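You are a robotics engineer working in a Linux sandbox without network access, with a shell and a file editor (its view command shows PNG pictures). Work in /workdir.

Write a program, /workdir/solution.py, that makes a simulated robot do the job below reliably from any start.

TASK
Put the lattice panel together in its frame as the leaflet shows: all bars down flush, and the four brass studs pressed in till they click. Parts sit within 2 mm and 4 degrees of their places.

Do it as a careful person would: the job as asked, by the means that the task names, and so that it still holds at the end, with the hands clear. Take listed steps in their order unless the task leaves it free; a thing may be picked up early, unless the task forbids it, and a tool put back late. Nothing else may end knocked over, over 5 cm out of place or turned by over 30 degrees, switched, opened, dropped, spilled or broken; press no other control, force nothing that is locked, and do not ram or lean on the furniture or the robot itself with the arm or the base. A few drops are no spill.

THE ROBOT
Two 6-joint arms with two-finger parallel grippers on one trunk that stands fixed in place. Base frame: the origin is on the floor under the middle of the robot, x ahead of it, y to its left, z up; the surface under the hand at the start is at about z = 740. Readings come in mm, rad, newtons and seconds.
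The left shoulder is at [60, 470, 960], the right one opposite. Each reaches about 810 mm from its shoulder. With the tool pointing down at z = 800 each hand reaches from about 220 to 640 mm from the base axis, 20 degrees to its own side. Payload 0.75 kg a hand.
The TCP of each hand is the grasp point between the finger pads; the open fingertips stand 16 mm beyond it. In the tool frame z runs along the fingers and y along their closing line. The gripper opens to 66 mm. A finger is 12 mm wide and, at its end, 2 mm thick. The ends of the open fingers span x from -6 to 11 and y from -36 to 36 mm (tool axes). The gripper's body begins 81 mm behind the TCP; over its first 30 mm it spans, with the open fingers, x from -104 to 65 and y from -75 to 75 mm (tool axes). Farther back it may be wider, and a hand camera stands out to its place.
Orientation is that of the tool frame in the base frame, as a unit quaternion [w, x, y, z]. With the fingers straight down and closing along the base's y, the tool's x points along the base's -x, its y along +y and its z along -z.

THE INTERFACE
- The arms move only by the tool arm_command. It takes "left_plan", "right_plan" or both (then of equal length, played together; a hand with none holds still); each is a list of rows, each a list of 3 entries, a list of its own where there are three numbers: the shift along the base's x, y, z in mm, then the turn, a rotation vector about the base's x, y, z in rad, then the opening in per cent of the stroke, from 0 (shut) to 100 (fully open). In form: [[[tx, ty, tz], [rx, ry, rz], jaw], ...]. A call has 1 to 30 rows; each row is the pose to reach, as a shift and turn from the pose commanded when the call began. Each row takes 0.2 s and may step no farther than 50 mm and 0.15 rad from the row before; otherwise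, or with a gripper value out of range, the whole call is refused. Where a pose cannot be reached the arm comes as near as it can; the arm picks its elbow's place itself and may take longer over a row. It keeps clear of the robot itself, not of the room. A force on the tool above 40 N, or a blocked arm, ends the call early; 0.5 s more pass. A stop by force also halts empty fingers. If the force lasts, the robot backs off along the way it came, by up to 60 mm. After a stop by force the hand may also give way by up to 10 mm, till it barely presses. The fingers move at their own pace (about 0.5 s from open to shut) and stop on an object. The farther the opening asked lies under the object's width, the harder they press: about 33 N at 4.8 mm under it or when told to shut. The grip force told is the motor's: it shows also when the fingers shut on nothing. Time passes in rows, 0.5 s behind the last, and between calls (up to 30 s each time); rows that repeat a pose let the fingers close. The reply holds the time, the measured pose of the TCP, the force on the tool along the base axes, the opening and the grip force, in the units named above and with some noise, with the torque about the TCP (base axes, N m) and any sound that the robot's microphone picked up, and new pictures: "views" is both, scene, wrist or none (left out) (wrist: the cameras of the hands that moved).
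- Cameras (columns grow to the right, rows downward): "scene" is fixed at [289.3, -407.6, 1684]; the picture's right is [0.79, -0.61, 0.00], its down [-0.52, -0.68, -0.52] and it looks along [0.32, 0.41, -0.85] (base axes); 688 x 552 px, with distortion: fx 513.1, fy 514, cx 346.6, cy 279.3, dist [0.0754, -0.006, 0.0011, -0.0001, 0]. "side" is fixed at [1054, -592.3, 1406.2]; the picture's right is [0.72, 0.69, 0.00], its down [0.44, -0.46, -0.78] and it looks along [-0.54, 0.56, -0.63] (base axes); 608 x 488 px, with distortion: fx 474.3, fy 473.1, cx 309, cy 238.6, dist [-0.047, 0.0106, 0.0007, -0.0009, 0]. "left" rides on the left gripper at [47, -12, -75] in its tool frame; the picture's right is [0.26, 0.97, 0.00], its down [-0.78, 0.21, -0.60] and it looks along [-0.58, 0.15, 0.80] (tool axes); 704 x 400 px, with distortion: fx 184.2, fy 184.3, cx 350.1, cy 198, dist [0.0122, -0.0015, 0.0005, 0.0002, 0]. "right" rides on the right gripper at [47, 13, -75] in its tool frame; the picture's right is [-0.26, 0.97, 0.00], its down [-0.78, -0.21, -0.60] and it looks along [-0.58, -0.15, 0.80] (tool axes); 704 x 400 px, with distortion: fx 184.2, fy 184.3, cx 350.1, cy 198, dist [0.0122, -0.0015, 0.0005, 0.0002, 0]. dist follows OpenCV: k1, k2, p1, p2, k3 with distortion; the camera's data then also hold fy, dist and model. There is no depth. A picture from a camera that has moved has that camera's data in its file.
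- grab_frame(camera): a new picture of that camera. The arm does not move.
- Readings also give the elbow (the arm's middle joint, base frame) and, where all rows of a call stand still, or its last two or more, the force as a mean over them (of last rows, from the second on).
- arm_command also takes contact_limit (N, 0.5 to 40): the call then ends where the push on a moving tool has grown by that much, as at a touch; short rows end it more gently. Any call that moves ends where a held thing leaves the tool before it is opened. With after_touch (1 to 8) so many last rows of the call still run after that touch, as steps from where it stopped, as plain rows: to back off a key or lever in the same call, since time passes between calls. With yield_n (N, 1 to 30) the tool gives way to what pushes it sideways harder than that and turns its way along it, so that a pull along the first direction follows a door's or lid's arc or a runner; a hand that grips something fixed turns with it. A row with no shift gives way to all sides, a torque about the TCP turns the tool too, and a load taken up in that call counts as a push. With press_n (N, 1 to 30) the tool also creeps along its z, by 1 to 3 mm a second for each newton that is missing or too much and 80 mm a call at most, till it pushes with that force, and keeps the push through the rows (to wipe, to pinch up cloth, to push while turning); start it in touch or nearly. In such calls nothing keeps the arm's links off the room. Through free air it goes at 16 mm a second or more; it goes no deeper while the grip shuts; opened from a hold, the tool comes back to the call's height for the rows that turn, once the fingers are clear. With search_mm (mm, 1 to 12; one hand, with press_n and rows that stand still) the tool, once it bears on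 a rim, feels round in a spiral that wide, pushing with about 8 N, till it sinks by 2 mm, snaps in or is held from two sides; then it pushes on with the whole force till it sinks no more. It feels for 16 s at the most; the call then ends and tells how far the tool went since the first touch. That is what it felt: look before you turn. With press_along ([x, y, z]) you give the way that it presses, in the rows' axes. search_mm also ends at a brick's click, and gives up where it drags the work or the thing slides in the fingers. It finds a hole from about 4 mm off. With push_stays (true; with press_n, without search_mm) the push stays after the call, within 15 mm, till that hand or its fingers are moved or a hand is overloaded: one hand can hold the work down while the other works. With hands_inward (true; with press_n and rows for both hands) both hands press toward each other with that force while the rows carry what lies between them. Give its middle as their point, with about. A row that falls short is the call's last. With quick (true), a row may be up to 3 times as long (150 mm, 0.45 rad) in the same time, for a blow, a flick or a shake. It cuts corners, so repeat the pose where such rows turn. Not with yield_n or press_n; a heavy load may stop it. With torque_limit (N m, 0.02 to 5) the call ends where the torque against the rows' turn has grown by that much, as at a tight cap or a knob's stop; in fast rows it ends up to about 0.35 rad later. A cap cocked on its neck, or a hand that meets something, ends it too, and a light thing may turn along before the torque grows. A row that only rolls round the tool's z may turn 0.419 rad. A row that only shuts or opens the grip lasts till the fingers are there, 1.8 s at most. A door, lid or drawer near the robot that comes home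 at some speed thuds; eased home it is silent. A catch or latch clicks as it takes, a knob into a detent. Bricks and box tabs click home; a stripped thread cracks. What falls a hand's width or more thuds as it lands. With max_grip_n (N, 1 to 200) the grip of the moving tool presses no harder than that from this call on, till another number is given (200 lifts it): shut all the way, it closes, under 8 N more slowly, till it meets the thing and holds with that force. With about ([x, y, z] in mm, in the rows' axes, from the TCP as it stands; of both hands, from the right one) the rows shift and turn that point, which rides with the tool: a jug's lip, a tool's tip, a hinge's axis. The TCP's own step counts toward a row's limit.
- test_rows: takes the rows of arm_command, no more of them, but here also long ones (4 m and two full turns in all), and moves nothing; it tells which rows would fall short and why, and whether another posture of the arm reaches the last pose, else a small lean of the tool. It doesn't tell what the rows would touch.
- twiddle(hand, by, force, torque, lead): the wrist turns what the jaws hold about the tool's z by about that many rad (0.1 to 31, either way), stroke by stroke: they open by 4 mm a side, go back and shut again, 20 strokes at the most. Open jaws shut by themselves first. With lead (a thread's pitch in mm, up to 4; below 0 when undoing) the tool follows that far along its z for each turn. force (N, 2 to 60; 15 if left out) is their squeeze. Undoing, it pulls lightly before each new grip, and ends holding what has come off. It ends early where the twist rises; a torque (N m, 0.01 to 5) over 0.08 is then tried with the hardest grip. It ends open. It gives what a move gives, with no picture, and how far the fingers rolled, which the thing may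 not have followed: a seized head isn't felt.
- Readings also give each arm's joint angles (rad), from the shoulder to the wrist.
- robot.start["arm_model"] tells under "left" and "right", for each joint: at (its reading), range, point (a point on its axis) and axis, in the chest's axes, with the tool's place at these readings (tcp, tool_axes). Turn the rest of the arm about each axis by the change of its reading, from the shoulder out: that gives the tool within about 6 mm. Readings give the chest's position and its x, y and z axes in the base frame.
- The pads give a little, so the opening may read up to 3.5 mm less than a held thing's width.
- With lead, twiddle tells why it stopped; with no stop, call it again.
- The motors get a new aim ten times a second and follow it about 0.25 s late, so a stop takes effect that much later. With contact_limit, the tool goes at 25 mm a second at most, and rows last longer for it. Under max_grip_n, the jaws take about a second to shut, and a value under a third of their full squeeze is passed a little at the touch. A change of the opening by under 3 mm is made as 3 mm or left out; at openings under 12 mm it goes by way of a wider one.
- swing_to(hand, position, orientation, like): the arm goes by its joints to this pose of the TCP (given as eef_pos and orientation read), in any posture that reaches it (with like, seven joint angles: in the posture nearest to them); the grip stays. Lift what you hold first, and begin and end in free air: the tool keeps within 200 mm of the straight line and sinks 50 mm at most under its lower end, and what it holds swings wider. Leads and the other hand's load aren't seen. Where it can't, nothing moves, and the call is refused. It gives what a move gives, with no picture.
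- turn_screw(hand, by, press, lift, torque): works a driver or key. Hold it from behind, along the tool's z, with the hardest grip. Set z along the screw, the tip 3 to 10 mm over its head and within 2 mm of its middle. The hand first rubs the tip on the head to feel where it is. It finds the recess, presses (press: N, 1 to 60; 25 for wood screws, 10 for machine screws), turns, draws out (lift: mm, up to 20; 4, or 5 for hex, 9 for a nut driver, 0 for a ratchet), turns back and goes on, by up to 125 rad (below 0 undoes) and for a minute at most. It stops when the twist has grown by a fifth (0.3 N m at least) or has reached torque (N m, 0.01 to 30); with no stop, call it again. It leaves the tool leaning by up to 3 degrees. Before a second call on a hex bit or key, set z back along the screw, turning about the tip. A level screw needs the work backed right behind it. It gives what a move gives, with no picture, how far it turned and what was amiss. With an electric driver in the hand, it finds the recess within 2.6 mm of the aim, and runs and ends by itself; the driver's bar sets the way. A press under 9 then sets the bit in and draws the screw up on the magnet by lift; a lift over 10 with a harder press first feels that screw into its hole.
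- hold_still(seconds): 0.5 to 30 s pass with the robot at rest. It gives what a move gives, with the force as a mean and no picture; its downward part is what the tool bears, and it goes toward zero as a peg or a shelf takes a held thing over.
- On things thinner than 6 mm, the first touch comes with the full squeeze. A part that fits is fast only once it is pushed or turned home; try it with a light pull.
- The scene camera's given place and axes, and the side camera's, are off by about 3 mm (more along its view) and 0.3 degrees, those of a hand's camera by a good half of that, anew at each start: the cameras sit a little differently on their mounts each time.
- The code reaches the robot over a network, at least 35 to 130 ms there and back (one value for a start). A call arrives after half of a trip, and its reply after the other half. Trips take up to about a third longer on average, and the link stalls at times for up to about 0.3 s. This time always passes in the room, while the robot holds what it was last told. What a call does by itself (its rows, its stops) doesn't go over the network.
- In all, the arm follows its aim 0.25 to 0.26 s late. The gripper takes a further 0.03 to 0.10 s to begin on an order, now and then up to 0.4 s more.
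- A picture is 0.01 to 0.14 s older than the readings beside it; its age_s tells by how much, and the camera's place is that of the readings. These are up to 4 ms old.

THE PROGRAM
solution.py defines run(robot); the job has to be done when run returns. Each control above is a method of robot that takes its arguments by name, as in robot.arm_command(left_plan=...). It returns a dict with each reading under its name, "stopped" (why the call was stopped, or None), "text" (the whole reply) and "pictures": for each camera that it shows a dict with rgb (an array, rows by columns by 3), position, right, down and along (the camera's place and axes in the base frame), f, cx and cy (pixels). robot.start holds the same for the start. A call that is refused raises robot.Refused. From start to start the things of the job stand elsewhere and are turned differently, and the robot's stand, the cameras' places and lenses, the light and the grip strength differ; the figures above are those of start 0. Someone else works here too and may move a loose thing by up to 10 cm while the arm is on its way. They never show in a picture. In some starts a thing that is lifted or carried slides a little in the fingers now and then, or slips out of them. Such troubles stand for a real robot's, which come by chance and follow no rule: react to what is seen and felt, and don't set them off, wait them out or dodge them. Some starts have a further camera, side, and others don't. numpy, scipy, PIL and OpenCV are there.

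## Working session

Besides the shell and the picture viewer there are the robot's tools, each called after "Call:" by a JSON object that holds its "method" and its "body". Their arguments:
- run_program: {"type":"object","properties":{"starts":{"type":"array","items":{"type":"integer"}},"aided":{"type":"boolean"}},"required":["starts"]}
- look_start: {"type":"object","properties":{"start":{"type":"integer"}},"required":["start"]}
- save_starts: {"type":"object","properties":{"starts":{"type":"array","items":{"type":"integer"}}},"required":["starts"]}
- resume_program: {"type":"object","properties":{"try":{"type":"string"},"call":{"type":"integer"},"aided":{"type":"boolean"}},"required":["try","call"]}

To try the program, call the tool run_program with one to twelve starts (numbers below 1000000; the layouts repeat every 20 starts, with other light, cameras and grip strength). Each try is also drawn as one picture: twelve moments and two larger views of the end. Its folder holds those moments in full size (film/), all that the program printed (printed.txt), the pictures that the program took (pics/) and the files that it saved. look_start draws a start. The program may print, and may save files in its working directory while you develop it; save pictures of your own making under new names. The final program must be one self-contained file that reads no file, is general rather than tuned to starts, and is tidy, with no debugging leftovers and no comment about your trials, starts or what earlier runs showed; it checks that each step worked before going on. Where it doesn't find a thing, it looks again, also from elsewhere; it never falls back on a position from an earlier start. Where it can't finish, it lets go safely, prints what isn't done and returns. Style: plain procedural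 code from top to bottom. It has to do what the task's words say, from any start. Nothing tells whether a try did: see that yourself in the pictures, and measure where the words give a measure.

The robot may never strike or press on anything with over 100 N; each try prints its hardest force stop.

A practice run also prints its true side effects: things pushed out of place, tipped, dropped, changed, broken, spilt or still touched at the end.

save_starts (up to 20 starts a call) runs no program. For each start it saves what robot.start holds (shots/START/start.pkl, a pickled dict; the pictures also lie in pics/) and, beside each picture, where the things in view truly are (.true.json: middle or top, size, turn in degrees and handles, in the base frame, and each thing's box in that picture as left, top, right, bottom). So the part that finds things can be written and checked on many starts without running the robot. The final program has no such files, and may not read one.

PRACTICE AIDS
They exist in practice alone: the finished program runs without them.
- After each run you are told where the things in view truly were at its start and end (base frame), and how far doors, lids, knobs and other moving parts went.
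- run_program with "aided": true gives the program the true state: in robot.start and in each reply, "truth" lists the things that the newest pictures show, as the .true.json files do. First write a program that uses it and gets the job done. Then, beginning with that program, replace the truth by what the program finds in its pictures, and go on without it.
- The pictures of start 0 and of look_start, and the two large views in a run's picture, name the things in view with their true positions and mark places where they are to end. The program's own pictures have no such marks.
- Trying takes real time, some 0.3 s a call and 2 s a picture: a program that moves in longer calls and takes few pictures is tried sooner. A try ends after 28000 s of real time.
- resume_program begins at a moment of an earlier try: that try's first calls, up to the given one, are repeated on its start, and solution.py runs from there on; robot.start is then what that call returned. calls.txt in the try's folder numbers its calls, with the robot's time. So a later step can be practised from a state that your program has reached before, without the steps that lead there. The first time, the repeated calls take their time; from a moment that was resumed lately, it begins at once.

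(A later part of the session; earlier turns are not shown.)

```bash
cd /workdir; cat src/30_arms.py src/40_look.py src/50_plan.py
```

```text
# ---------------------------------------------------------------- the arms

STROKE = 66.0
TOUCH = np.zeros(3)             # the force of a move that may end against something
TIP = 17.0                      # from the TCP to the fingertips
FRICTION = np.array([5.0, 16.0, 8.5, 3.0, 2.5, 5.0]) * 1e-3    # how far an aim must lead its joint to move it
SAG = np.array([0.0, 4.6, 2.8, 8.0, 7.0, 0.0]) * 1e-5         # rad for each mm of lever
STIFFNESS = np.array([43.0, 265.0, 227.0, 10.4, 37.0, 10.4]) * 1e3     # N mm for each rad

# Likely errors of the readings: of each joint, then (shift and turn) of the shoulder's place, of the
# camera on its mount, and what is left over at one spot. An arm's "errors" are learnt from its pictures.
ERROR_SIZES = np.r_[0.02, 0.012, 0.015, 0.05, 0.015, 0.05, 10.0, 10.0, 4.0, np.repeat([0.006, 2.0, 0.004, 0.5, 0.0025], 3)]


def arm_of(robot, hand):
    model, chest = robot.start["arm_model"][hand], np.array(robot.start["chest position"])
    used = np.flatnonzero(np.any(model["axis"], axis=1))
    axes = np.array(model["axis"])[used]
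    arm = {"robot": robot, "hand": hand, "used": used,
           "at": np.array(model["at"])[used], "range": np.array(model["range"])[used],
           "axes": axes / np.linalg.norm(axes, axis=1)[:, None], "points": np.array(model["point"])[used] + chest,
           "tool": pose_of(model["tcp"] + chest, Rotation.from_matrix(np.transpose(model["tool_axes"])).as_matrix()),
           "good looks": 0, "clicks": 0, "opening": STROKE, "lag": np.zeros(6), "errors": np.zeros(24), "doubt": np.diag(ERROR_SIZES ** 2)}
    arm["forearm"] = length(arm["tool"][:3, 3] - arm["points"][4])
    take_reading(arm, robot.start)
    arm["mount"] = inverse(arm["read"]) @ camera_of(robot.start["pictures"][hand])["pose"]
    return arm


def forward(arm, joints):
    """The tool's pose by the arm's model, and each joint's axis and place."""
    pose, axes, places = np.eye(4), np.zeros((6, 3)), np.zeros((6, 3))
    for i, spin in enumerate(turn(arm["axes"] * (joints - arm["at"])[:, None])):
        point = arm["points"][i]
        axes[i], places[i] = pose[:3, :3] @ arm["axes"][i], apply(pose, point)
        pose = pose @ pose_of(point - spin @ point, spin)
    return pose @ arm["tool"], axes, places


def jacobian_of(arm, joints):
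    pose, axes, places = forward(arm, joints)
    return pose, np.vstack([np.cross(axes, pose[:3, 3] - places).T, axes.T])


def carried(offset):
    """Turns a nudge about one point into the same nudge about a point that lies offset from it."""
    matrix = np.eye(6)
    matrix[:3, 3:] = np.cross(np.eye(3), offset).T
    return matrix


def drift(arm, pose):
    return carried(pose[:3, 3] - arm["points"][1]) @ arm["errors"][6:12] + arm["errors"][18:]


def tool_pose(arm, joints=None):
    """Where the tool truly is at these readings (or at the latest)."""
    pose = forward(arm, (arm["joints"] if joints is None else joints) + arm["errors"][:6])[0]
    return nudged(pose, drift(arm, pose))


def solve(arm, goal):
    """The readings at which the tool is truly at the goal, elbow up; None if it is out of reach."""
    pose = nudged(goal, -drift(arm, goal))
    shoulder, elbow, wrist = arm["points"][[1, 2, 4]]
    upper, lower = length(elbow - shoulder), length(wrist - elbow)
    ray = pose[:3, 3] - pose[:3, 2] * arm["forearm"] - shoulder
    if not 200 < length(ray) < upper + lower - 2:
        return None
    joints = arm["at"].copy()
    for sign, span in ((-1, wrist - shoulder), (1, ray)):
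        reach = length(span)
        rise = np.arcsin(span[2] / reach) + np.arccos((upper ** 2 + reach ** 2 - lower ** 2) / (2 * upper * reach))
        bend = np.arccos((reach ** 2 - upper ** 2 - lower ** 2) / (2 * upper * lower))
        joints[:3] += sign * np.array([np.arctan2(span[1], span[0]) * arm["axes"][0, 2], -rise, bend])
    joints[3:] = 0
    rest = forward(arm, joints)[0][:3, :3].T @ pose[:3, :3]
    joints[3:] = np.arctan2(rest[1, 2], rest[0, 2]), np.arccos(rest[2, 2].clip(-1, 1)), np.arctan2(rest[2, 1], -rest[2, 0])
    joints[[3, 5]] *= arm["axes"][0, 2]
    reached, jacobian = jacobian_of(arm, joints)
    joints += np.linalg.solve(jacobian.T @ jacobian + 1e-4 * np.eye(6), jacobian.T @ difference(pose, reached)) - arm["errors"][:6]
    inside = np.all((joints > arm["range"][:, 0] + 0.04) & (joints < arm["range"][:, 1] - 0.04))
    return joints if inside else None


def sag(arm, joints):
    """How far each joint comes to rest beyond its aim."""
    pose, axes, places = forward(arm, joints)
    weight_at = 0.75 * places[4] + 0.25 * pose[:3, 3]
    return -SAG * np.cross(axes, weight_at - places)[:, 2] + arm["lag"]


def effort(arm, joints, force):
    """How far the aims must lie beyond the joints for the fingertips to push with this force."""
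    pose, axes, places = forward(arm, joints)
    return np.cross(axes, apply(pose, UP * TIP) - places) @ force / STIFFNESS


def take_reading(arm, reply):
    w, x, y, z = reply[arm["hand"] + "_orientation"]
    arm["read"] = pose_of(reply[arm["hand"] + "_eef_pos"], Rotation.from_quat([x, y, z, w]).as_matrix())
    joints = np.array(reply[arm["hand"] + "_joint angles"])[arm["used"]]
    pose, jacobian = jacobian_of(arm, joints)
    weights = np.array([3.0, 3.0, 3.0, 800.0, 800.0, 800.0])
    jacobian = jacobian * weights[:, None]
    arm["joints"] = joints + np.linalg.solve(jacobian.T @ jacobian + 1e6 * np.eye(6), jacobian.T @ (weights * difference(arm["read"], pose)))
    arm["gap"], arm["force"] = reply[arm["hand"] + "_opening"], np.array(reply[arm["hand"] + "_contact_force"])


def take_control(arm):
    """Give the arm an aim that is known, where it stands: rows are told from the last aim."""
    arm["aim"] = arm["joints"] - sag(arm, arm["joints"])
    pose, like = forward(arm, arm["aim"])[0], np.zeros(7)
    like[arm["used"]] = arm["aim"]
    x, y, z, w = Rotation.from_matrix(pose[:3, :3]).as_quat()
    with suppress(arm["robot"].Refused):
        take_reading(arm, arm["robot"].swing_to(hand=arm["hand"], position=pose[:3, 3].tolist(), orientation=[w, x, y, z], like=like.tolist()))


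def rows_between(arm, start, goal, speed):
    """Joint angles on the way from start to goal, no more than one row's step apart."""
    marks = [forward(arm, start + (goal - start) * share)[0] for share in (0, 0.5, 1)]
    step = 2 * np.max([np.abs(difference(a, b)) for a, b in zip(marks, marks[1:])], axis=0)
    count = int(np.ceil(max(length(step[:3]) / speed, length(step[3:]) / (0.003 * max(speed, 36)), 0.01)))
    return list(start + (goal - start) * np.arange(1, count + 1)[:, None] / count)


def send(arm, aims, opening=None):
    """Play joint aims, one a row. Tells whether they were played to the end."""
    aims = sum((rows_between(arm, a, b, 47) for a, b in zip([arm["aim"]] + aims, aims)), [])
    arm["opening"] = arm["opening"] if opening is None else opening
    for first in range(0, len(aims), 30):
        start, part = forward(arm, arm["aim"])[0], aims[first:first + 30]
        steps = [difference(forward(arm, aim)[0], start) for aim in part]
        rows = [[step[:3].tolist(), step[3:].tolist(), 100 * arm["opening"] / STROKE] for step in steps]
        try:
            reply = arm["robot"].arm_command(**{arm["hand"] + "_plan": rows})
        except arm["robot"].Refused:
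            return False
        take_reading(arm, reply)
        arm["aim"] = part[-1].copy()
        arm["clicks"] += any(word in str(reply.get("heard")) for word in ("snap", "click"))
        if reply["stopped"]:
            take_control(arm)
            return False
    return True


def drive(arm, path, speed=36.0, opening=None, force=None):
    """Take the joints along a path, leading each by its friction, and end with that lead taken off.

    A force is given where something may be touched. Moves in free air teach the arm its lag.
    """
    aims, here, lead = [], arm["joints"], np.zeros(6)
    push = 0 if force is None else effort(arm, path[-1], force)
    for goal in path:
        lead = (lead + 4 * (goal - here)).clip(-FRICTION, FRICTION)
        aims += [joints - sag(arm, joints) + lead + push for joints in rows_between(arm, here, goal, speed)]
        here = goal
    played = send(arm, aims + [aims[-1], here - sag(arm, here) + push], opening)
    if played and force is None:
        arm["lag"] += 0.15 * (arm["joints"] - here).clip(-0.01, 0.01)
    return played


def path_between(arm, start, goal):
    """Joint angles that take the wrist along a straight line while the tool turns evenly; None if there are none."""
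    wrists = [pose[:3, 3] - pose[:3, 2] * arm["forearm"] for pose in (start, goal)]
    spin = difference(goal, start)[3:]
    count = int(np.ceil(max(length(wrists[1] - wrists[0]) / 70, length(spin) / 0.22, 0.01)))
    path = []
    for share in np.arange(1, count + 1) / count:
        axes = turn(spin * share) @ start[:3, :3]
        path.append(solve(arm, pose_of(wrists[0] + (wrists[1] - wrists[0]) * share + axes[:, 2] * arm["forearm"], axes)))
        if path[-1] is None:
            return None
    return path


def path_through(arm, goals):
    path = [arm["joints"]]
    for start, goal in zip([tool_pose(arm)] + goals, goals):
        leg = path_between(arm, start, goal)
        if leg is None:
            return None
        path += leg
    return path[1:] if np.abs(np.diff(path, axis=0)).max() < 1.2 else None


def move(arm, *goals, **options):
    path = path_through(arm, list(goals))
    return path is not None and drive(arm, path, **options)


def settle(arm, goal, place, limits, reach=0.0, **options):
    """Bring the tool to its goal, till the points reach away from place along its x are within limits along its axes."""
    ends, joints = apply(place, [[reach, 0, 0], [-reach, 0, 0]]), solve(arm, goal)
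    for tries_left in range(5, -1, -1):
        miss = (apply(tool_pose(arm) @ inverse(goal), ends) - ends) @ place[:3, :3]
        if np.all(np.abs(miss) < limits) or joints is None or not tries_left:
            return np.all(np.abs(miss) < 2 * np.array(limits))
        drive(arm, [joints], **options)


def grip(arm, opening):
    return send(arm, [arm["aim"]] * 2, opening)


# ---------------------------------------------------------------- looking

def spread_in(axes, sizes):
    return (np.kron(np.eye(2), axes) * sizes)[:, np.flatnonzero(sizes)]


LYING_STUD = spread_in(np.eye(3), (3, 3, 0, 0, 0, 0.25))


def spread_of(thing):
    """The ways in which a thing may lie off its believed pose."""
    if thing["kind"] == "stud" and not upright(thing["pose"]):
        return LYING_STUD
    sizes = {"loose": (3, 3, 0, 0, 0, 0.015), "home": (0.4, 0.4, 0, 0, 0, 0.002)}
    return spread_in(turn(UP * yaw_of(thing["pose"])), sizes.get(thing["state"], np.zeros(6)))


def look(arm, things):
    """Take a picture with the arm's camera; learn from it where the arm and the things in view are."""
    camera = camera_of(arm["robot"].grab_frame(camera=arm["hand"])["pictures"][arm["hand"]])
    errors, doubt = arm["errors"], arm["doubt"]
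    errors[18:], doubt[18:], doubt[:, 18:] = 0, 0, 0
    doubt[18:, 18:] = np.diag(ERROR_SIZES[18:] ** 2)
    tool = tool_pose(arm)
    camera["pose"] = expected = tool @ nudged(arm["mount"], errors[12:18])
    hide_fingers(camera, tool, arm["gap"])
    at_camera = carried(expected[:3, 3] - tool[:3, 3])
    effect = np.hstack([at_camera @ jacobian_of(arm, arm["joints"] + errors[:6])[1], carried(expected[:3, 3] - arm["points"][1]),
                        np.kron(np.eye(2), tool[:3, :3]), at_camera])
    prior = effect @ doubt @ effect.T
    spread = np.linalg.cholesky(prior)
    for thing in things:
        thing.update(spread=spread_of(thing), unsure=thing["state"] == "held", seen=0, match=0.0)
        if thing["unsure"]:
            thing["pose"] = tool @ thing["grip"]
    best = None
    for step in ([np.zeros(6)] if np.trace(prior[3:, 3:]) < 0.012 ** 2 else best_steps(camera, things, camera, spread)):
        trial = dict(camera, pose=nudged(expected, step)), [dict(thing) for thing in things]
        fit(*trial, spread, (10, 7, 5, 3, 2, 2))
        best = trial if best is None or trial[0]["match"] > best[0]["match"] else best
        if best[0]["match"] > 0.6:
            break
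    camera, found = best
    if camera["match"] > 0.45:
        gain = doubt @ effect.T @ np.linalg.inv(prior)
        errors += gain @ difference(camera["pose"], expected)
        doubt += gain @ (camera["doubt"] - prior) @ gain.T
        arm["good looks"] += 1
    else:
        camera["pose"] = expected
    for thing, now in zip(things, found):
        thing.update(seen=now["seen"], match=now["match"])
        if camera["match"] > 0.45 and now["seen"] > 15 and now["match"] > 0.45:
            thing["pose"] = now["pose"]
    return camera


def support(thing):
    """How strongly the last picture spoke for a thing's pose, from 0 to 1."""
    return thing["match"] * thing["seen"] / (thing["seen"] + 20)


def refit(camera, things, thing, guesses, spread, reaches=(7, 5, 3, 2, 2)):
    """A copy of the thing, fitted to the picture from the best of the guessed poses."""
    backdrop = [dict(other, backdrop=True, spread=np.zeros((6, 0))) for other in things if other is not thing]
    trials = [dict(thing, pose=guess, spread=spread, unsure=False) for guess in guesses]
    for trial in trials:
        fit(dict(camera), [trial] + backdrop, np.zeros((6, 0)), reaches)
    return max(trials, key=support)


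def make_sure(camera, things, part):
    """Search round a part's believed pose if the picture did not bear that out. Tells whether it is seen."""
    if part["match"] < 0.5 or camera["match"] <= 0.45:
        spread, alone = 2.5 * spread_of(part), [dict(thing, backdrop=thing is not part) for thing in things]
        steps = best_steps(camera, alone, next(thing for thing in alone if not thing["backdrop"]), spread)
        found = refit(camera, things, part, [nudged(part["pose"], step) for step in steps], spread)
        if found["seen"] > 15 and found["match"] > max(0.5, part["match"] + 0.15):
            part.update(pose=found["pose"], seen=found["seen"], match=found["match"])
    return part["seen"] > 15 and part["match"] > 0.45


# ---------------------------------------------------------------- planning

HALF_LENGTH = {"long": INNER[0] + TENON, "short": INNER[1] + TENON, "stud": 0.0}
HOVER = 55.0                    # how high a part is carried over its place
RELEASE = 3.0                   # how high over its seat a part is let go


def resting(kind, roll=0):
    """The pose of a part that lies on the table, rolled over by so many degrees."""
    pose = pose_of([0, 0, 0], turn(X * np.radians(roll)))
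    return raised(pose, TABLE_Z - apply(pose, SHAPES[kind]["points"])[:, 2].min())


def upright(pose):
    return pose[2, 2] > 0.995


def hand_pose(tip, heading, lean, roll=0.0):
    """The tool with its fingertips at tip; they point down, ahead by lean and to the left by roll."""
    axes = turn(UP * heading) @ turn(X * roll) @ turn(-Y * lean) @ np.diag([-1.0, 1.0, -1.0])
    return pose_of(tip - TIP * axes[:, 2], axes)


def hand_points(opening):
    """Points along the fingers and round the gripper's body, in the tool's axes."""
    share = (np.linspace(0, 1, 18) ** 1.6)[:, None, None]
    finger = (FINGER[0][:4] * (1 - share) + FINGER[0][4:] * share).reshape(-1, 3) + [0, opening / 2, 0]
    return np.vstack([finger, finger * [1, -1, 1], block((-110, -20, 70), (-78, 0, 78), (-78,)), block((65,), (-25, 25), (-63,))])


def outline_points(kind):
    shape = SHAPES[kind]
    low, high = shape["low"].min(0), shape["high"].max(0)
    return block(np.linspace(low[0], high[0], 2 + int(high[0] / 6)), (low[1], high[1]), (low[2], high[2]))


def axis_points(part, beyond=0):
    half = HALF_LENGTH[part["kind"]] + beyond
    return apply(part["pose"], np.linspace(-X, X, 1 + int(half)) * half)


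def clearance(points, things):
    """The least distance from the points to any of the things."""
    least = 50.0
    for thing in things:
        shape, local = SHAPES[thing["kind"]], apply(inverse(thing["pose"]), points)
        local = local[np.all((local > shape["low"].min(0) - least) & (local < shape["high"].max(0) + least), axis=1), None]
        if len(local):
            least = min(least, np.linalg.norm(np.maximum(shape["low"] - local, local - shape["high"]).clip(0), axis=2).min())
    return least


def side_holds(rolls, depth, costs):
    """Holds across a bar at one of its teeth, which cost more or less from the near end to the far one.

    A rolled hand tips the bar over to itself as it shuts.
    """
    holds = []
    for k, heading, lean, roll in product(range(-2, 3), (0, np.pi), np.radians(range(0, 41, 5)), np.radians(rolls)):
        ahead, c, s = np.cos(heading), np.cos(roll), abs(np.sin(roll))
        middle = X * (PITCH * k + ahead * (2.4 + 10 * np.sin(lean)))
        tip, opening = middle + UP * (HEIGHT / 2 - depth + 7 * np.sin(lean)), 25.0
        take = pose = hand_pose(tip, heading, lean)
        if roll:
            side = Y * ahead * np.sign(roll)
            normal = side * c + UP * s
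            lower = middle - side * (WIDTH / 2 + 2) + UP * (HEIGHT / 2 - depth + 2 * s + 7 * np.sin(lean) * c)
            opening = WIDTH / 2 * c + HEIGHT / 2 * s + 3 - lower @ normal
            take = hand_pose(lower + normal * opening / 2, heading, lean, roll)
            pose = hand_pose(tip + UP * 10 * s, heading, lean)
        holds.append({"take": take, "pose": pose, "opening": opening, "width": WIDTH, "across": Y, "pads": X * PITCH * k,
                      "cost": costs[2 + round(k * ahead)] + ((lean - 0.3) / 0.3) ** 2 + (roll / 0.25) ** 2 + 2 * bool(roll)})
    return holds


def tooth_holds():
    """Holds along a long bar, with a finger in the notch on either side of a tooth."""
    holds = []
    for k, heading, lean in product(range(-2, 3), (np.pi / 2, -np.pi / 2), np.radians(range(10, 41, 5))):
        pose = hand_pose(X * PITCH * k + Y * np.sin(heading) * (1 + 7 * np.cos(lean)) + UP * (1.5 + 7 * np.sin(lean)), heading, lean)
        holds.append({"take": pose, "pose": pose, "opening": PITCH - NOTCH + 6, "width": PITCH - NOTCH, "across": X,
                      "pads": X * PITCH * k + UP * 6, "cost": 3 + 0.4 * k * k + ((lean - 0.3) / 0.3) ** 2})
    return holds


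def head_holds():
    """Holds on the head of a stud from all sides. Up to a lean of 60 degrees the fingers leave its underside free."""
    holds = []
    for heading, lean in product(np.radians(range(0, 360, 15)), np.radians([*range(-170, -40, 10), *range(-40, 60, 5), *range(60, 181, 10)])):
        pose = hand_pose(UP * 5, heading, lean) @ pose_of([-2, 0, 4])
        if abs(lean) < 1.1:
            pose = raised(pose, 2 - apply(pose, FINGER[0][:4])[:, 2].min())
        holds.append({"take": pose, "pose": pose, "opening": 2 * HEAD_RADIUS + 9, "width": 2 * HEAD_RADIUS, "across": pose[:3, 1],
                      "pads": UP * 6, "cost": min(((lean - 0.3) / 0.3) ** 2, 5 + abs(lean))})
    return holds


def turning_holds(out):
    """Holds on a tooth of a fallen bar, whose teeth point to out: from all sides, but clear of the bar's back."""
    holds, blade = [], np.linspace(FINGER[0][:4], FINGER[0][4:], 140).reshape(-1, 3) * [1, 0, 1]
    for k, heading, lean, depth in product(range(-2, 3), (np.pi / 2, -np.pi / 2), np.radians(range(-170, 181, 10)), (3, -3)):
        pose = hand_pose(X * PITCH * k + 6 * out, heading, lean) @ pose_of([-2, 0, depth])
        points = apply(pose, blade)
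        if pose[:3, 2] @ out < 0.7:
            pose = pose_of(out * max(0, 1 - (points[np.abs(points[:, 1]) < WIDTH / 2 + 1] @ out).min())) @ pose
            holds.append({"take": pose, "pose": pose, "opening": PITCH - NOTCH + 6, "width": PITCH - NOTCH, "across": X,
                          "pads": X * PITCH * k + 6 * out, "cost": 3 + 0.6 * k * k - 0.4 * depth})
    return holds


def fetching_holds(kind, roll, height):
    """Holds from above on a part that lies rolled over, with the fingertips this high over the table."""
    holds, rest = [], resting(kind, roll)
    sides, steps = apply(rest, SHAPES[kind]["points"])[:, 1], range(-2, 3) if HALF_LENGTH[kind] else [0]
    for k, heading, lean in product(steps, (0, np.pi), np.radians((10, 25, 35, 45))):
        tip = [PITCH * k + np.cos(heading) * (2.4 + 7 * np.sin(lean)), (sides.min() + sides.max()) / 2, TABLE_Z + height + 7 * np.sin(lean)]
        pose = inverse(rest) @ hand_pose(tip, heading, lean)
        holds.append({"take": pose, "pose": pose, "opening": np.ptp(sides) + 10, "width": np.ptp(sides), "across": rest[1, :3],
                      "pads": X * PITCH * k, "cost": (4 if HALF_LENGTH[kind] else 12) + 0.6 * k * k + ((lean - 0.3) / 0.3) ** 2})
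    return holds


HOLDS = {"long": side_holds([0], 21, (1, 0.3, 0, 1.3, 3)) + tooth_holds(), "short": side_holds([0], 17, (0, 3, 3, 4, 5)), "stud": head_holds()}
ROUGH_HOLDS = {kind: side_holds([-35, -25, -15, 0, 15, 25, 35], 21, (1, 0.3, 0, 1.3, 3)) * (kind != "stud") for kind in HOLDS}
FALLEN_HOLDS = {kind: turning_holds(out) + fetching_holds(kind, 90, 3) + fetching_holds(kind, 180, 11) for kind, out in (("long", UP), ("short", -UP))}
FALLEN_HOLDS["stud"] = HOLDS["stud"] + fetching_holds("stud", STUD_TILT, 1.5)

# How far rolled over a fallen part is let go on the table, in degrees, and what that costs. It then tips on by itself.
TUMBLES = {"long": {10: 20, 20: 22, 90: 50, 105: 53, 135: 55, 180: 80}, "stud": {STUD_TILT: 20, 90: 35, 105: 45, 180: 80}}
TUMBLES["short"] = TUMBLES["long"]


def strain(arm, tool, things, opening):
    """What it costs to work at this pose of the tool: little when it is well in reach and clear of the things."""
    shoulder = arm["points"][1] + arm["errors"][6:9]
    stretch = max(length(tool[:3, 3] + UP * rise - tool[:3, 2] * arm["forearm"] - shoulder) for rise in (0, HOVER))
    joints = solve(arm, tool) if stretch < 592 else None
    if joints is None or joints[4] < 0.3 or abs(joints[5]) > 2.6:
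        return np.inf
    points = apply(tool, hand_points(opening))
    room = min(clearance(points, things), 5 * (points[:, 2].min() - TABLE_Z))
    return np.inf if room < 0.5 else (max(0, stretch - 567) / 7) ** 2 + max(0, 5 - room) + 6 * max(0, 0.6 - joints[4]) + 0.1 * joints[5] ** 2


def best_carry(arms, things, part, places, holds):
    """The cheapest way for one hand to take the part to one of the places: (cost, arm, hold, place)."""
    others = [thing for thing in things if thing is not part]
    best, least = (np.inf, None, None, None), min([np.inf] + [extra for extra, _ in places])
    for hold, arm in product(sorted(holds, key=lambda hold: hold["cost"]), arms):
        if hold["cost"] + least < best[0]:
            cost = hold["cost"] + strain(arm, part["pose"] @ hold["take"], others, hold["opening"])
            for extra, place in places:
                if cost + extra < best[0]:
                    total = cost + extra + strain(arm, raised(place, RELEASE) @ hold["pose"], others, hold["width"] + 7)
                    best = (total, arm, hold, place) if total < best[0] else best
    return best


def turned_ways(kind, place, cost=0.0):
    """All the ways round that a part may lie at a place, each with a cost."""
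    return [(cost, nudged(place, np.r_[0, 0, 0, UP * yaw])) for yaw in np.radians(range(0, 360, 15 if kind == "stud" else 180))]


def holes_of(frame):
    return [frame @ pose_of(corner) for corner in block(*[(half, -half) for half in INNER + RAIL / 2], (HEIGHT / 2,))]


def table_places(things, part, roll=0):
    """Free places on the table between the robot and the frame, for a part that is rolled over by so many degrees."""
    ground, others = raised(things[0]["pose"], -things[0]["pose"][2, 3]), [thing for thing in things if thing is not part]
    places = [ground @ pose_of([x, -INNER[1] - RAIL - gap, 0]) @ resting(part["kind"], roll) for gap in (55, 90, 125, 160) for x in (0, 50, -50, 100)]
    return [place for place in places if clearance(apply(place, outline_points(part["kind"])), others) > 22][:10 if roll else 4]


def relay_places(things, part):
    """Free places to stand a part on its way: a stud in a hole, a bar on the table."""
    others = [thing for thing in things[1:] if thing is not part]
    holes = [hole for hole in holes_of(things[0]["pose"]) if clearance(apply(hole, [UP * HEAD_HEIGHT / 2]), others) > 5]
    return holes if part["kind"] == "stud" else table_places(things, part)


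def plan_carry(arms, things, part, slot):
    """The next carry on a part's way to its slot: (cost, arm, hold, place, last).

    It goes straight there or to a relay; a fallen part may first have to be turned over on the table.
    """
    kind, others = part["kind"], [thing for thing in things if thing is not part]
    best = (np.inf, None, None, None, False)
    if kind == "stud" or upright(part["pose"]):
        best = best_carry(arms, things, part, turned_ways(kind, slot), HOLDS[kind]) + (True,)
        onward = []
        for place in relay_places(things, part) if best[0] > 9 else []:
            cost = best_carry(arms, others, {"pose": place}, turned_ways(kind, slot), HOLDS[kind])[0]
            onward += turned_ways(kind, place, 6 + cost)
        relay = best_carry(arms, things, part, onward, HOLDS[kind] + ROUGH_HOLDS[kind]) + (False,)
        best = relay if relay[0] < best[0] else best
    if best[0] > 30 and not upright(part["pose"]):
        onward = [way for roll, cost in TUMBLES[kind].items() for rank, place in enumerate(table_places(things, part, roll))
                  for way in turned_ways(kind, place, cost + 0.3 * rank)]
        tumble = best_carry(arms, things, part, onward, FALLEN_HOLDS[kind]) + (False,)
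        best = tumble if tumble[0] < best[0] else best
    return best


def withdrawn(arm, tool, rise, back):
    toward = (arm["points"][1] - tool[:3, 3]) * [1, 0.5, 0]
    return pose_of(tool[:3, 3] + UP * rise + toward * back / length(toward), tool[:3, :3])


def oversteps(things, points):
    """How far points lie too low over the parts, too near the robot's trunk, and too near the leaflet."""
    x, y, z = apply(inverse(things[0]["pose"]), points).T if things else np.zeros((3, 1))
    leaflet = y - INNER[1] - RAIL - 20 - 0.35 * z - 2 * (np.abs(x) - 290).clip(0)
    return np.array([TABLE_Z + HOVER - 10 - points[:, 2].min(), 130 - points[:, 0].min(), leaflet.max()])


def travel(arm, things, goal, opening=None):
    """Go to a pose over the table by a way on which the hand and its load stay clear. Tells whether it got there."""
    load = [apply(thing["grip"], outline_points(thing["kind"])) for thing in things if thing["state"] == "held"]
    points = np.vstack([hand_points(STROKE)] + load)
    too_low = oversteps(things, apply(tool_pose(arm), points))[0]
    if too_low > 2:
        move(arm, raised(tool_pose(arm), too_low + 8), speed=15)
    start = tool_pose(arm)
    allowed = np.max([oversteps(things, apply(pose, points)) for pose in (start, goal)], axis=0).clip(0) + 3
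    for rise, back in ((0, 0), (0, 50), (25, 15), (25, 80), (55, 40), (55, 130), (90, 90), (90, 200), (150, 150)):
        vias = [solve(arm, withdrawn(arm, pose, rise, back)) for pose in (start, goal)] if rise or back else []
        path = [joints for joints in vias if joints is not None] + [solve(arm, goal)]
        if path[-1] is not None:
            way = np.vstack([np.linspace(a, b, 14) for a, b in zip([arm["joints"]] + path, path)])
            if all(np.all(oversteps(things, apply(tool_pose(arm, joints), points)) < allowed) for joints in way):
                return drive(arm, path, opening=opening)
    return False


def park(arm, things):
    """Fold the arm away to its own side."""
    shoulder = arm["points"][1]
    rest = hand_pose([shoulder[0] + 190, 0.95 * shoulder[1], TABLE_Z + 170], 0.0, 0.0)
    return length(difference(tool_pose(arm), rest)[:3]) < 40 or travel(arm, things, rest)
```

```bash
cd /workdir; cat src/55_find.py src/60_bars.py
```

```text
# ---------------------------------------------------------------- finding things

CELL = 2.0
AREA = np.dstack(np.meshgrid(np.arange(170, 900, CELL), np.arange(-600, 640, CELL)))    # the table within reach
COUNTS = {"long": len(LONG_PLACES), "short": len(SHORT_PLACES), "stud": len(HOLDER_PLACES)}
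TOP_TONES = {"frame": (-0.2, 0.48), "long": (0.15, 0.7), "short": (0.55, 0.38)}
ON_TABLE = spread_in(np.eye(3), (3, 3, 0, 0, 0, 0.03))


def brass_of(camera):
    """The pixels that show brass, which is yellower than any of the woods, or a highlight on it."""
    red, green, blue = camera["image"].transpose(2, 0, 1)
    yellow = green - blue - 0.6 * (red - green).clip(0) > 0.068 * (red + green + blue + 0.3)
    highlight = (green > camera["glare"][1] * 0.93) & (cv2.dilate(yellow.astype(np.uint8), np.ones((7, 7))) > 0)
    return ((yellow | highlight) & ~camera["hidden"]).astype(np.float32)


def likeness(camera, kind, level):
    """For each cell of the area: how much the picture shows the colour of this kind at that level."""
    pixels = project(camera, apply(inverse(camera["pose"]), np.dstack([AREA, np.full(AREA.shape[:2], level)])))
    if kind == "stud":
        like = sample(brass_of(camera), pixels)
    else:
        like = np.exp(-0.5 * (((tone(sample(camera["image"], pixels)) - TOP_TONES[kind]) / 0.22) ** 2).sum(2))
    return (like * in_view(camera, pixels)).astype(np.float32)


def top_view(kind, poses):
    """The level of some parts' tops, and weights that count for these tops and against a band round them."""
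    reach = int(max(np.abs(apply(pose, SHAPES[kind]["points"])[:, :2]).sum(1).max() for pose in poses) / CELL) + 7
    cells, depth = CELL * np.arange(-reach, reach + 1), 12 if kind == "stud" else 2
    far = cast(UP * (TABLE_Z + 1e4), block(cells, cells, (-1e4,)), [{"kind": kind, "pose": pose} for pose in poses])[0]
    heights = 1e4 * (1 - far).reshape(len(cells), -1).T
    top = (heights > heights.max() - depth).astype(np.float32)
    band = cv2.dilate(top, np.ones((11, 11), np.uint8)) - cv2.dilate(top, np.ones((5, 5), np.uint8))
    return TABLE_Z + heights.max() - depth / 3, top / top.sum() - 1.8 * band / band.sum()


def sightings(camera, kind, poses, count):
    """Shifts and turns on the table that bring these parts to where the picture looks most like them: (score, pose)."""
    level, weights = top_view(kind, poses)
    like, middle = likeness(camera, kind, level), (len(weights) - 1) / 2
    best, yaws = np.zeros_like(like), np.zeros_like(like)
    for yaw in np.arange(0, 180 if abs(poses[0][2, 2]) > 0.9 else 360, 2.5):
        turned = cv2.warpAffine(weights, cv2.getRotationMatrix2D((middle, middle), -yaw, 1), weights.shape)
        score = cv2.filter2D(like, -1, turned, borderType=cv2.BORDER_CONSTANT)
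        yaws[score > best], best = yaw, np.maximum(best, score)
    peaks = np.argwhere((best > 0.25) & (best == cv2.dilate(best, np.ones((9, 9), np.uint8))))
    peaks = sorted(map(tuple, peaks), key=lambda peak: -best[peak])[:count]
    return [(best[peak], flat_pose(*AREA[peak], 0, np.radians(yaws[peak]))) for peak in peaks]


def missing(things, kind):
    return COUNTS[kind] - sum(thing["kind"] == kind for thing in things)


def find_frame(camera, things):
    """Put the frame first among the things, its y pointing away from the robot."""
    for _, place in sightings(camera, "frame", [resting("frame")], 3):
        pose = place @ resting("frame") @ flat_pose(0, 0, 0, np.pi * (place[0, 1] < 0))
        frame = refit(camera, [], {"kind": "frame", "state": "fixed"}, [pose], ON_TABLE)
        if frame["match"] > 0.45:
            return things.append(frame)


def find_holder(camera, things):
    """Find the holder by the row of studs that stand in it."""
    top = pose_of(UP * (TABLE_Z + HOLDER_HEIGHT))
    row = [top @ pose_of(X * x) for x in HOLDER_PLACES]
    for score, place in sightings(camera, "stud", row, 1):
        guesses = [nudged(place @ top, np.r_[shift, 0, 0, 0]) for shift in block((-7, 0, 7), (-7, 0, 7), (0,))]
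        holder = refit(camera, things, {"kind": "holder", "state": "loose"}, guesses, ON_TABLE, (3, 2, 2))
        if score > 0.45 and holder["match"] > 0.45:
            things += [holder] + [{"kind": "stud", "state": "loose", "pose": holder["pose"] @ pose_of(X * x)} for x in HOLDER_PLACES]


def find_bars(camera, things, kind):
    """Add the bars that lie on the table and are not known yet: upright, unless another way up suits clearly better."""
    bars = []
    for roll in (0, 90, 180):
        rest = resting(kind, roll)
        for _, place in sightings(camera, kind, [rest], 14):
            if clearance(axis_points({"kind": kind, "pose": place @ rest}), things) > 2:
                bar = refit(camera, things, {"kind": kind, "state": "loose"}, [place @ rest], ON_TABLE, (3, 2, 2))
                bars += [bar] * bool(bar["match"] > 0.55 and bar["seen"] > 25)
    for bar in sorted(bars, key=lambda bar: -support(bar) - 0.05 * upright(bar["pose"])):
        if missing(things, kind) and clearance(axis_points(bar), things) > 4:
            things.append(bar)


def find_all(camera, things):
    """Add whatever the picture shows of the frame, the holder and the bars that are not known yet."""
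    if not things:
        find_frame(camera, things)
    if things and not any(thing["kind"] == "holder" for thing in things):
        find_holder(camera, things)
    for kind in ("short", "long"):
        if things and missing(things, kind):
            find_bars(camera, things, kind)


def ray_at(camera, ray, level):
    return camera["pose"][:3, 3] + ray * (level - camera["pose"][2, 3]) / ray[2]


def off_ray(camera, ray, pose):
    """How far the head of a stud at this pose is from a ray of the camera."""
    return length(np.cross(apply(pose, UP * HEAD_HEIGHT / 2) - camera["pose"][:3, 3], ray)) / length(ray)


def across_ray(camera, ray):
    """Two steps across the ray that each move it by a millimetre near the table."""
    return np.linalg.svd(ray[None])[2][1:] * ray[2] / (TABLE_Z + 15 - camera["pose"][2, 3])


def stray_brass(camera, things):
    """Rays to the brass patches of a stud's size that no known stud accounts for, the fullest first."""
    lens, found = np.vstack([np.c_[np.diag(camera["focal"]), camera["centre"]], UP]), []
    patches = cv2.morphologyEx(brass_of(camera).astype(np.uint8), cv2.MORPH_OPEN, np.ones((3, 3)))
    for outline in cv2.findContours(patches, cv2.RETR_EXTERNAL, cv2.CHAIN_APPROX_NONE)[0]:
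        rays = cv2.convertPointsToHomogeneous(cv2.undistortPoints(outline.astype(float), lens, np.array(camera["dist"])))[:, 0]
        rays = rays @ camera["pose"][:3, :3].T / np.linalg.norm(rays, axis=1)[:, None]
        ray = (rays.min(0) + rays.max(0)) / 2
        spot = ray_at(camera, ray, TABLE_Z + 15)[:2]
        narrow, wide = sorted(cv2.minAreaRect((rays @ np.linalg.pinv(across_ray(camera, ray))).astype(np.float32))[1])
        known = any(thing["kind"] == "stud" and off_ray(camera, ray, thing["pose"]) < 14 for thing in things)
        if ray[2] < 0 and 7 < narrow and wide < 45 and np.all((spot > AREA[0, 0]) & (spot < AREA[-1, -1])) and not known:
            found.append((-narrow, tuple(ray)))
    return [np.array(ray) for _, ray in sorted(found)]


def stud_guesses(camera, things, ray):
    """The ways a stud may lie along the ray: on the table or on top of a thing."""
    rests = [flat_pose(0, 0, 0, yaw) @ resting("stud", roll) for roll in (STUD_TILT, 90) for yaw in np.radians(range(0, 360, 20))]
    guesses = []
    for rise in (0, HOLDER_HEIGHT, HEIGHT):
        spot = ray_at(camera, ray, TABLE_Z + rise + HEAD_RADIUS)
        depths = cast(spot + UP * 1e3, block((-5, 0, 5), (-5, 0, 5), (-1e3,)), things)[0] * 1e3 - 1e3
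        if np.any(np.abs(depths - HEAD_RADIUS) < 2):
            guesses += [pose_of(np.r_[spot[:2] - 3 * rest[:2, 2], rise]) @ rest for rest in rests + [resting("stud", 180)]]
    return guesses


def brass_cover(camera, things, stud):
    """How well the outline of a stud, which is not among the things, agrees with the brass pixels round it: 0 to 1."""
    eye, steps = camera["pose"][:3, 3], np.arange(-24, 25)
    ray = apply(stud["pose"], UP * HEAD_HEIGHT / 4) - eye
    rays = ray + block(steps, steps, (0,))[:, :2] @ np.linalg.svd(ray[None])[2][1:]
    pixels = project(camera, rays @ camera["pose"][:3, :3])
    both = np.array([cast(eye, rays, [stud] + things)[1] == 0, sample(brass_of(camera), pixels[None])[0]]) * in_view(camera, pixels)
    return both.min(0).sum() / max(both.max(0).sum(), 1)


def stud_near(camera, things, spot, believed=()):
    """The unknown stud that a close picture shows near the spot, or None. Its outline must cover the brass pixels."""
    rays = [ray for ray in stray_brass(camera, things) if off_ray(camera, ray, pose_of(spot)) < 45]
    if not rays:
        return None
    ray, best = rays[0], (0.62, None)
    holes = holes_of(things[0]["pose"]) + [thing["pose"] @ pose_of(X * x) for thing in things if thing["kind"] == "holder" for x in HOLDER_PLACES]
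    guesses = [(0.12, raised(hole, PROUD / 2), spread_in(np.eye(3), (1, 1, 2, 0, 0, 0))) for hole in holes if off_ray(camera, ray, hole) < 8]
    guesses += [(0.03, pose, LYING_STUD) for pose in believed] + [(0, pose, LYING_STUD) for pose in stud_guesses(camera, things, ray)]
    for favour, guess, spread in guesses:
        stud = refit(camera, things, {"kind": "stud", "state": "loose"}, [guess], spread, (5, 3, 2, 2))
        score = favour + brass_cover(camera, things, stud)
        best = (score, stud) if score > best[0] else best
    return best[1]


def viewpoints(arm, things):
    """Poses of the tool from which its camera overlooks the frame and the table on its own side."""
    side, middle = np.sign(arm["points"][1][1]), things[0]["pose"][:3, 3] if things else [560, 0, TABLE_Z]
    views = ((-120, 110, 130, -30, 10), (-60, 100, 75, -90, 25), (-60, 220, 75, -10, 25), (-150, 330, 170, 0, 10), (-300, 130, 170, -20, 0))
    return [hand_pose(np.add(middle, [x, side * y, z]), side * np.radians(heading), np.radians(lean)) for x, y, z, heading, lean in views]


def make_way(arms, things, busy=None):
    return all([park(arm, things) for arm in arms if arm is not busy])


def displaced(camera, things, thing, beyond=0):
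    """Whether the picture shows bare table along the top of a loose bar, or wood beyond its ends."""
    if thing["kind"] not in ("long", "short") or thing["state"] != "loose":
        return False
    eye, points = camera["pose"][:3, 3], axis_points(thing, beyond) + UP * (WIDTH / 2 + 3 * abs(thing["pose"][2, 2]))
    pixels = project(camera, apply(inverse(camera["pose"]), points))
    rgb = sample(camera["image"], pixels[None])[0]
    brightness, redness = tone(rgb).T
    bare = (np.abs(brightness) < 0.35) & (redness < 0.15) & np.all(rgb < camera["glare"], axis=1)
    wrong = np.where(cast(eye, points - eye, things)[1] < 0, (redness > 0.3) & (beyond > 0), bare)
    return np.sum(wrong & in_view(camera, pixels)) > 6


def search(arms, things, camera):
    """Add the things that the picture shows; where it hints at a stud, look there closely."""
    find_all(camera, things)
    for hint in stray_brass(camera, things)[:3] if any(thing["kind"] == "holder" for thing in things) else []:
        spot = ray_at(camera, hint, TABLE_Z + 15)
        if missing(things, "stud"):
            arm, _ = reach_over(arms, things, [spot + UP * 20, spot + UP * 35 - X * 50], STROKE)
            stud = arm and stud_near(look(arm, things), things, spot)
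            things += [stud] if stud else []


def survey(arms, things):
    """Check the things in the fixed camera's picture, and find those that are not known."""
    make_way(arms, things)
    camera = camera_of(arms[0]["robot"].grab_frame(camera="scene")["pictures"]["scene"])
    things[:] = [thing for thing in things if not displaced(camera, things, thing)]
    search(arms, things, camera)


def look_round(arms, things):
    """Look with the hands' cameras, while things are missing or an arm has not yet learnt its errors."""
    for arm in arms:
        for view in viewpoints(arm, things):
            wanted = arm["good looks"] < 3 or any(missing(things, kind) for kind in COUNTS)
            if wanted and make_way(arms, things, arm) and travel(arm, things, view, STROKE / 2):
                search(arms, things, look(arm, things))


# ---------------------------------------------------------------- taking and setting down

def lift(arm):
    move(arm, raised(tool_pose(arm), 22), speed=12)
    move(arm, raised(tool_pose(arm), HOVER - 22), speed=20)


def holding(arm, part):
    return abs(arm["gap"] - part["hold"]["width"] + 0.9) < 2.5


def forget(things, part):
    things[:] = [thing for thing in things if thing is not part]


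def sight(arm, things, part):
    """Look at the part from over it. Tells whether it is there, turned as it was believed to be.

    A bar that seems to have been moved is doubted, once, for the fixed camera to see where it is.
    """
    believed, camera = part["pose"], look(arm, things)
    if part["kind"] == "stud" and not upright(believed):
        found = stud_near(camera, [thing for thing in things if thing is not part], believed[:3, 3], [part["pose"]])
        part.update(found or {})
    else:
        found = make_sure(camera, things, part)
    if not found:
        forget(things, part)
        return False
    change = difference(part["pose"], believed)
    shifted = part["kind"] != "stud" and length(change[:3]) > 7
    part["doubted"] = not part.get("doubted") and (shifted or displaced(camera, things, part, 40))
    return not part["doubted"] and length(change[3:]) < 0.3


def take(arm, things, part, hold):
    """Pick the part up. Tells whether it is now in the hand."""
    if not (travel(arm, things, raised(part["pose"] @ hold["take"], HOVER), hold["opening"]) and sight(arm, things, part)):
        return False
    place, goal = part["pose"], part["pose"] @ hold["take"]
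    above = raised(goal @ pose_of(-8 * UP), 16)
    move(arm, above, speed=25)
    settle(arm, above, place, (3, 1.2, 3))
    move(arm, goal, speed=15)
    settle(arm, goal, place, (1.2, 1.0, 1.2))
    grip(arm, 0)
    part.update(hold=hold, grip=inverse(tool_pose(arm)) @ goal @ inverse(hold["pose"]))
    if holding(arm, part):
        part["state"] = "held"
    else:
        grip(arm, hold["opening"])
    lift(arm)
    return part["state"] == "held" and holding(arm, part)


def squared(grip, hold):
    """A thing's pose in the tool's axes, once the pads have centred it and turned it flat to themselves."""
    across, pads = grip[:3, :3] @ hold["across"], apply(grip, hold["pads"]) * [1, 0, 1]
    spin = np.cross(across, [0, np.sign(across[1]), 0])
    axes = turn(spin * np.arcsin(length(spin)) / (length(spin) + 1e-12)) @ grip[:3, :3]
    return pose_of(pads - axes @ hold["pads"], axes)


def check_grip(arm, things, part):
    """See how the held part sits in the fingers: it may have slid, and turned between the pads, a stud more freely."""
    camera, others = look(arm, things), [thing for thing in things if thing is not part]
    tool, is_stud = tool_pose(arm), part["kind"] == "stud"
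    believed = tool @ squared(part["grip"], part["hold"])
    pads, play = apply(believed, part["hold"]["pads"]), 0.05 if is_stud else 0.035
    aside = np.cross(pads - camera["pose"][:3, 3], tool[:3, 1])
    spread = carried(believed[:3, 3] - pads) @ spread_in(tool[:3, :3], (1.0, 0.3, 1.0, 0.003, 0.6 * play, 0.003))
    best = (0.5 if is_stud else 0.3, believed)
    for slide, angle in product((-3, 0, 3), play * np.arange(-6, 7)):
        guess = pose_of(slide * aside / length(aside)) @ turned_about(believed, pads, tool[:3, 1] * angle)
        found = refit(camera, things, part, [guess], spread, (2, 2, 2) if is_stud else (4, 3, 2))
        slid = length(apply(found["pose"], part["hold"]["pads"]) - pads)
        turned = length(difference(found["pose"], believed)[3:]) / play
        score = brass_cover(camera, others, found) + 0.1 * found["match"] if is_stud else support(found)
        score -= 0.002 * slid ** 2 + 0.0013 * turned ** 2
        best = (score, found["pose"]) if score > best[0] else best
    part.update(pose=best[1], grip=inverse(tool) @ best[1])


def carry(arm, things, part, place):
    """Bring the held part over the place and see how it sits in the fingers."""
    in_hand = inverse(part["grip"])
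    if not (travel(arm, things, raised(place, HOVER) @ in_hand) and holding(arm, part)):
        return False
    move(arm, raised(place, 38) @ in_hand, speed=16)
    check_grip(arm, things, part)
    return holding(arm, part)


def let_go(arm, part, pose):
    """Open the hand a little and draw it up; out of the notches of a bar that was turned, it first draws back."""
    grip(arm, part["hold"]["width"] + 7)
    if not upright(pose):
        move(arm, tool_pose(arm) @ pose_of(-15 * UP), speed=4, force=TOUCH)
    part.update(state="loose", pose=pose)
    lift(arm)
    return True


def put_down(arm, things, part, place):
    """Set the held part on the table. One that is not upright may tip on, and has to be found again."""
    in_hand = inverse(part["grip"])
    move(arm, raised(place, 12) @ in_hand, speed=20)
    settle(arm, raised(place, 12) @ in_hand, place, (4, 4, 3), HALF_LENGTH[part["kind"]])
    done = move(arm, raised(place, -1) @ in_hand, speed=6, force=TOUCH) and holding(arm, part) and let_go(arm, part, place)
    if done and not upright(place):
        forget(things, part)
    return done


# ---------------------------------------------------------------- the bars

# Heights in a dip: of the leading end at first and once it is in, and of the trailing end meanwhile.
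DIPS = {"long": (19, 2, 25), "short": (25, 6, 42)}


def slanted(slot, half, heights, shift=0.0):
    """A bar over its slot with its two ends (at -half and at half) at these heights, shifted along itself."""
    return slot @ pose_of([shift, 0, np.mean(heights)], turn(Y * np.arcsin((heights[0] - heights[1]) / (2 * half))))


def end_offsets(bar, slot):
    """How far aside of its seat and how high over it the two ends of a bar are."""
    return apply(inverse(slot) @ bar["pose"], np.array([-X, X]) * HALF_LENGTH[bar["kind"]])[:, 1:].T


def rocked(arm, tool, pivot, angle):
    """The tool turned by the wrist alone, so that a point in its axes stays where it is."""
    wrist, pivot = apply(tool, [-UP * arm["forearm"], pivot])
    return turned_about(tool, wrist, (pivot - wrist) * angle / length(pivot - wrist))


def dip(arm, bar, slot, sway):
    """Wiggle one end of the bar into its pocket, slide it against the pocket's back and wiggle the other end in.

    A long bar goes in with the end far from the fingers first; a short one with the near end, so that
    the crossings guide the rest of it one after the other.
    """
    half, far = HALF_LENGTH[bar["kind"]], 1 if bar["hold"]["pads"][0] + 20 * bar["hold"]["pose"][0, 0] < 0 else -1
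    end, (first, low, high) = far if bar["kind"] == "long" else -far, DIPS[bar["kind"]]
    leading, trailing = apply(bar["grip"], np.array([X, -X]) * end * half)
    stairs = list(zip(np.linspace(16, 7, 8), sway * np.array([0, 1, -1, 1, -1, 1, -1, 0])))
    push = 2.5 * end * slot[:3, 0]

    def goal(heights, shift):
        return slanted(slot, half, heights[::-end], end * shift) @ inverse(bar["grip"])

    move(arm, goal((first, high + 3), -4), speed=12)
    settle(arm, goal((first, high + 3), -4), slot, (1.5, 1.2, 2.5), half)
    way = [rocked(arm, goal((height, high), -4), trailing, angle) for height, angle in stairs]
    move(arm, *way, goal((low, high), -4), speed=2.4, force=TOUCH)
    move(arm, goal((low, high), 0), speed=2, force=push)
    shift = np.clip(end * (inverse(slot) @ tool_pose(arm) @ bar["grip"])[0, 3], -2, 2)
    way = [rocked(arm, goal((low + 1, height), shift), leading, angle) for height, angle in stairs]
    move(arm, *way, goal((1, 2), shift), speed=2.4, force=push)
    move(arm, goal((0, 0), shift), speed=2, force=TOUCH)


def seat_bar(arm, things, bar, slot):
    """Lower the held bar into its slot. Tells whether both ends have entered; if not, the bar is lifted clear again."""
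    for sway in (0.018, -0.024, 0.028):
        dip(arm, bar, slot, sway)
        check_grip(arm, things, bar)
        asides, heights = end_offsets(bar, slot)
        if holding(arm, bar) and np.all((heights < 8) | (heights < HEIGHT / 2 - 0.7) & (np.abs(asides) < CHAMFER)):
            return True
        move(arm, raised(tool_pose(arm), 24), speed=12)
        if not holding(arm, bar) or length(difference(bar["grip"], inverse(bar["hold"]["pose"]))[3:]) > 0.1:
            break
    return False


def inspect(arms, things, bar, slot):
    """Look from the side at a bar that lies in or on its slot: the heights of its ends; None if no hand sees it there."""
    half = HALF_LENGTH[bar["kind"]]
    guesses = [slanted(slot, half, heights) for heights in product((0, HEIGHT / 2), repeat=2)]
    for arm in sorted(arms, key=lambda arm: length(difference(tool_pose(arm), slot)[:3])):
        heading = -np.sign(arm["points"][1][1]) * np.radians(50)
        view = hand_pose(slot[:3, 3] + turn(UP * heading) @ [-80, 0, 105], heading, np.radians(35))
        if make_way(arms, things, arm) and travel(arm, things, view):
            found = refit(look(arm, things), things, bar, guesses, spread_in(slot[:3, :3], (0.5, 0.3, 2, 0, 0.015, 0.002)))
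            if found["match"] > 0.45:
                bar["pose"] = found["pose"]
                return end_offsets(bar, slot)[1]
    return None
```

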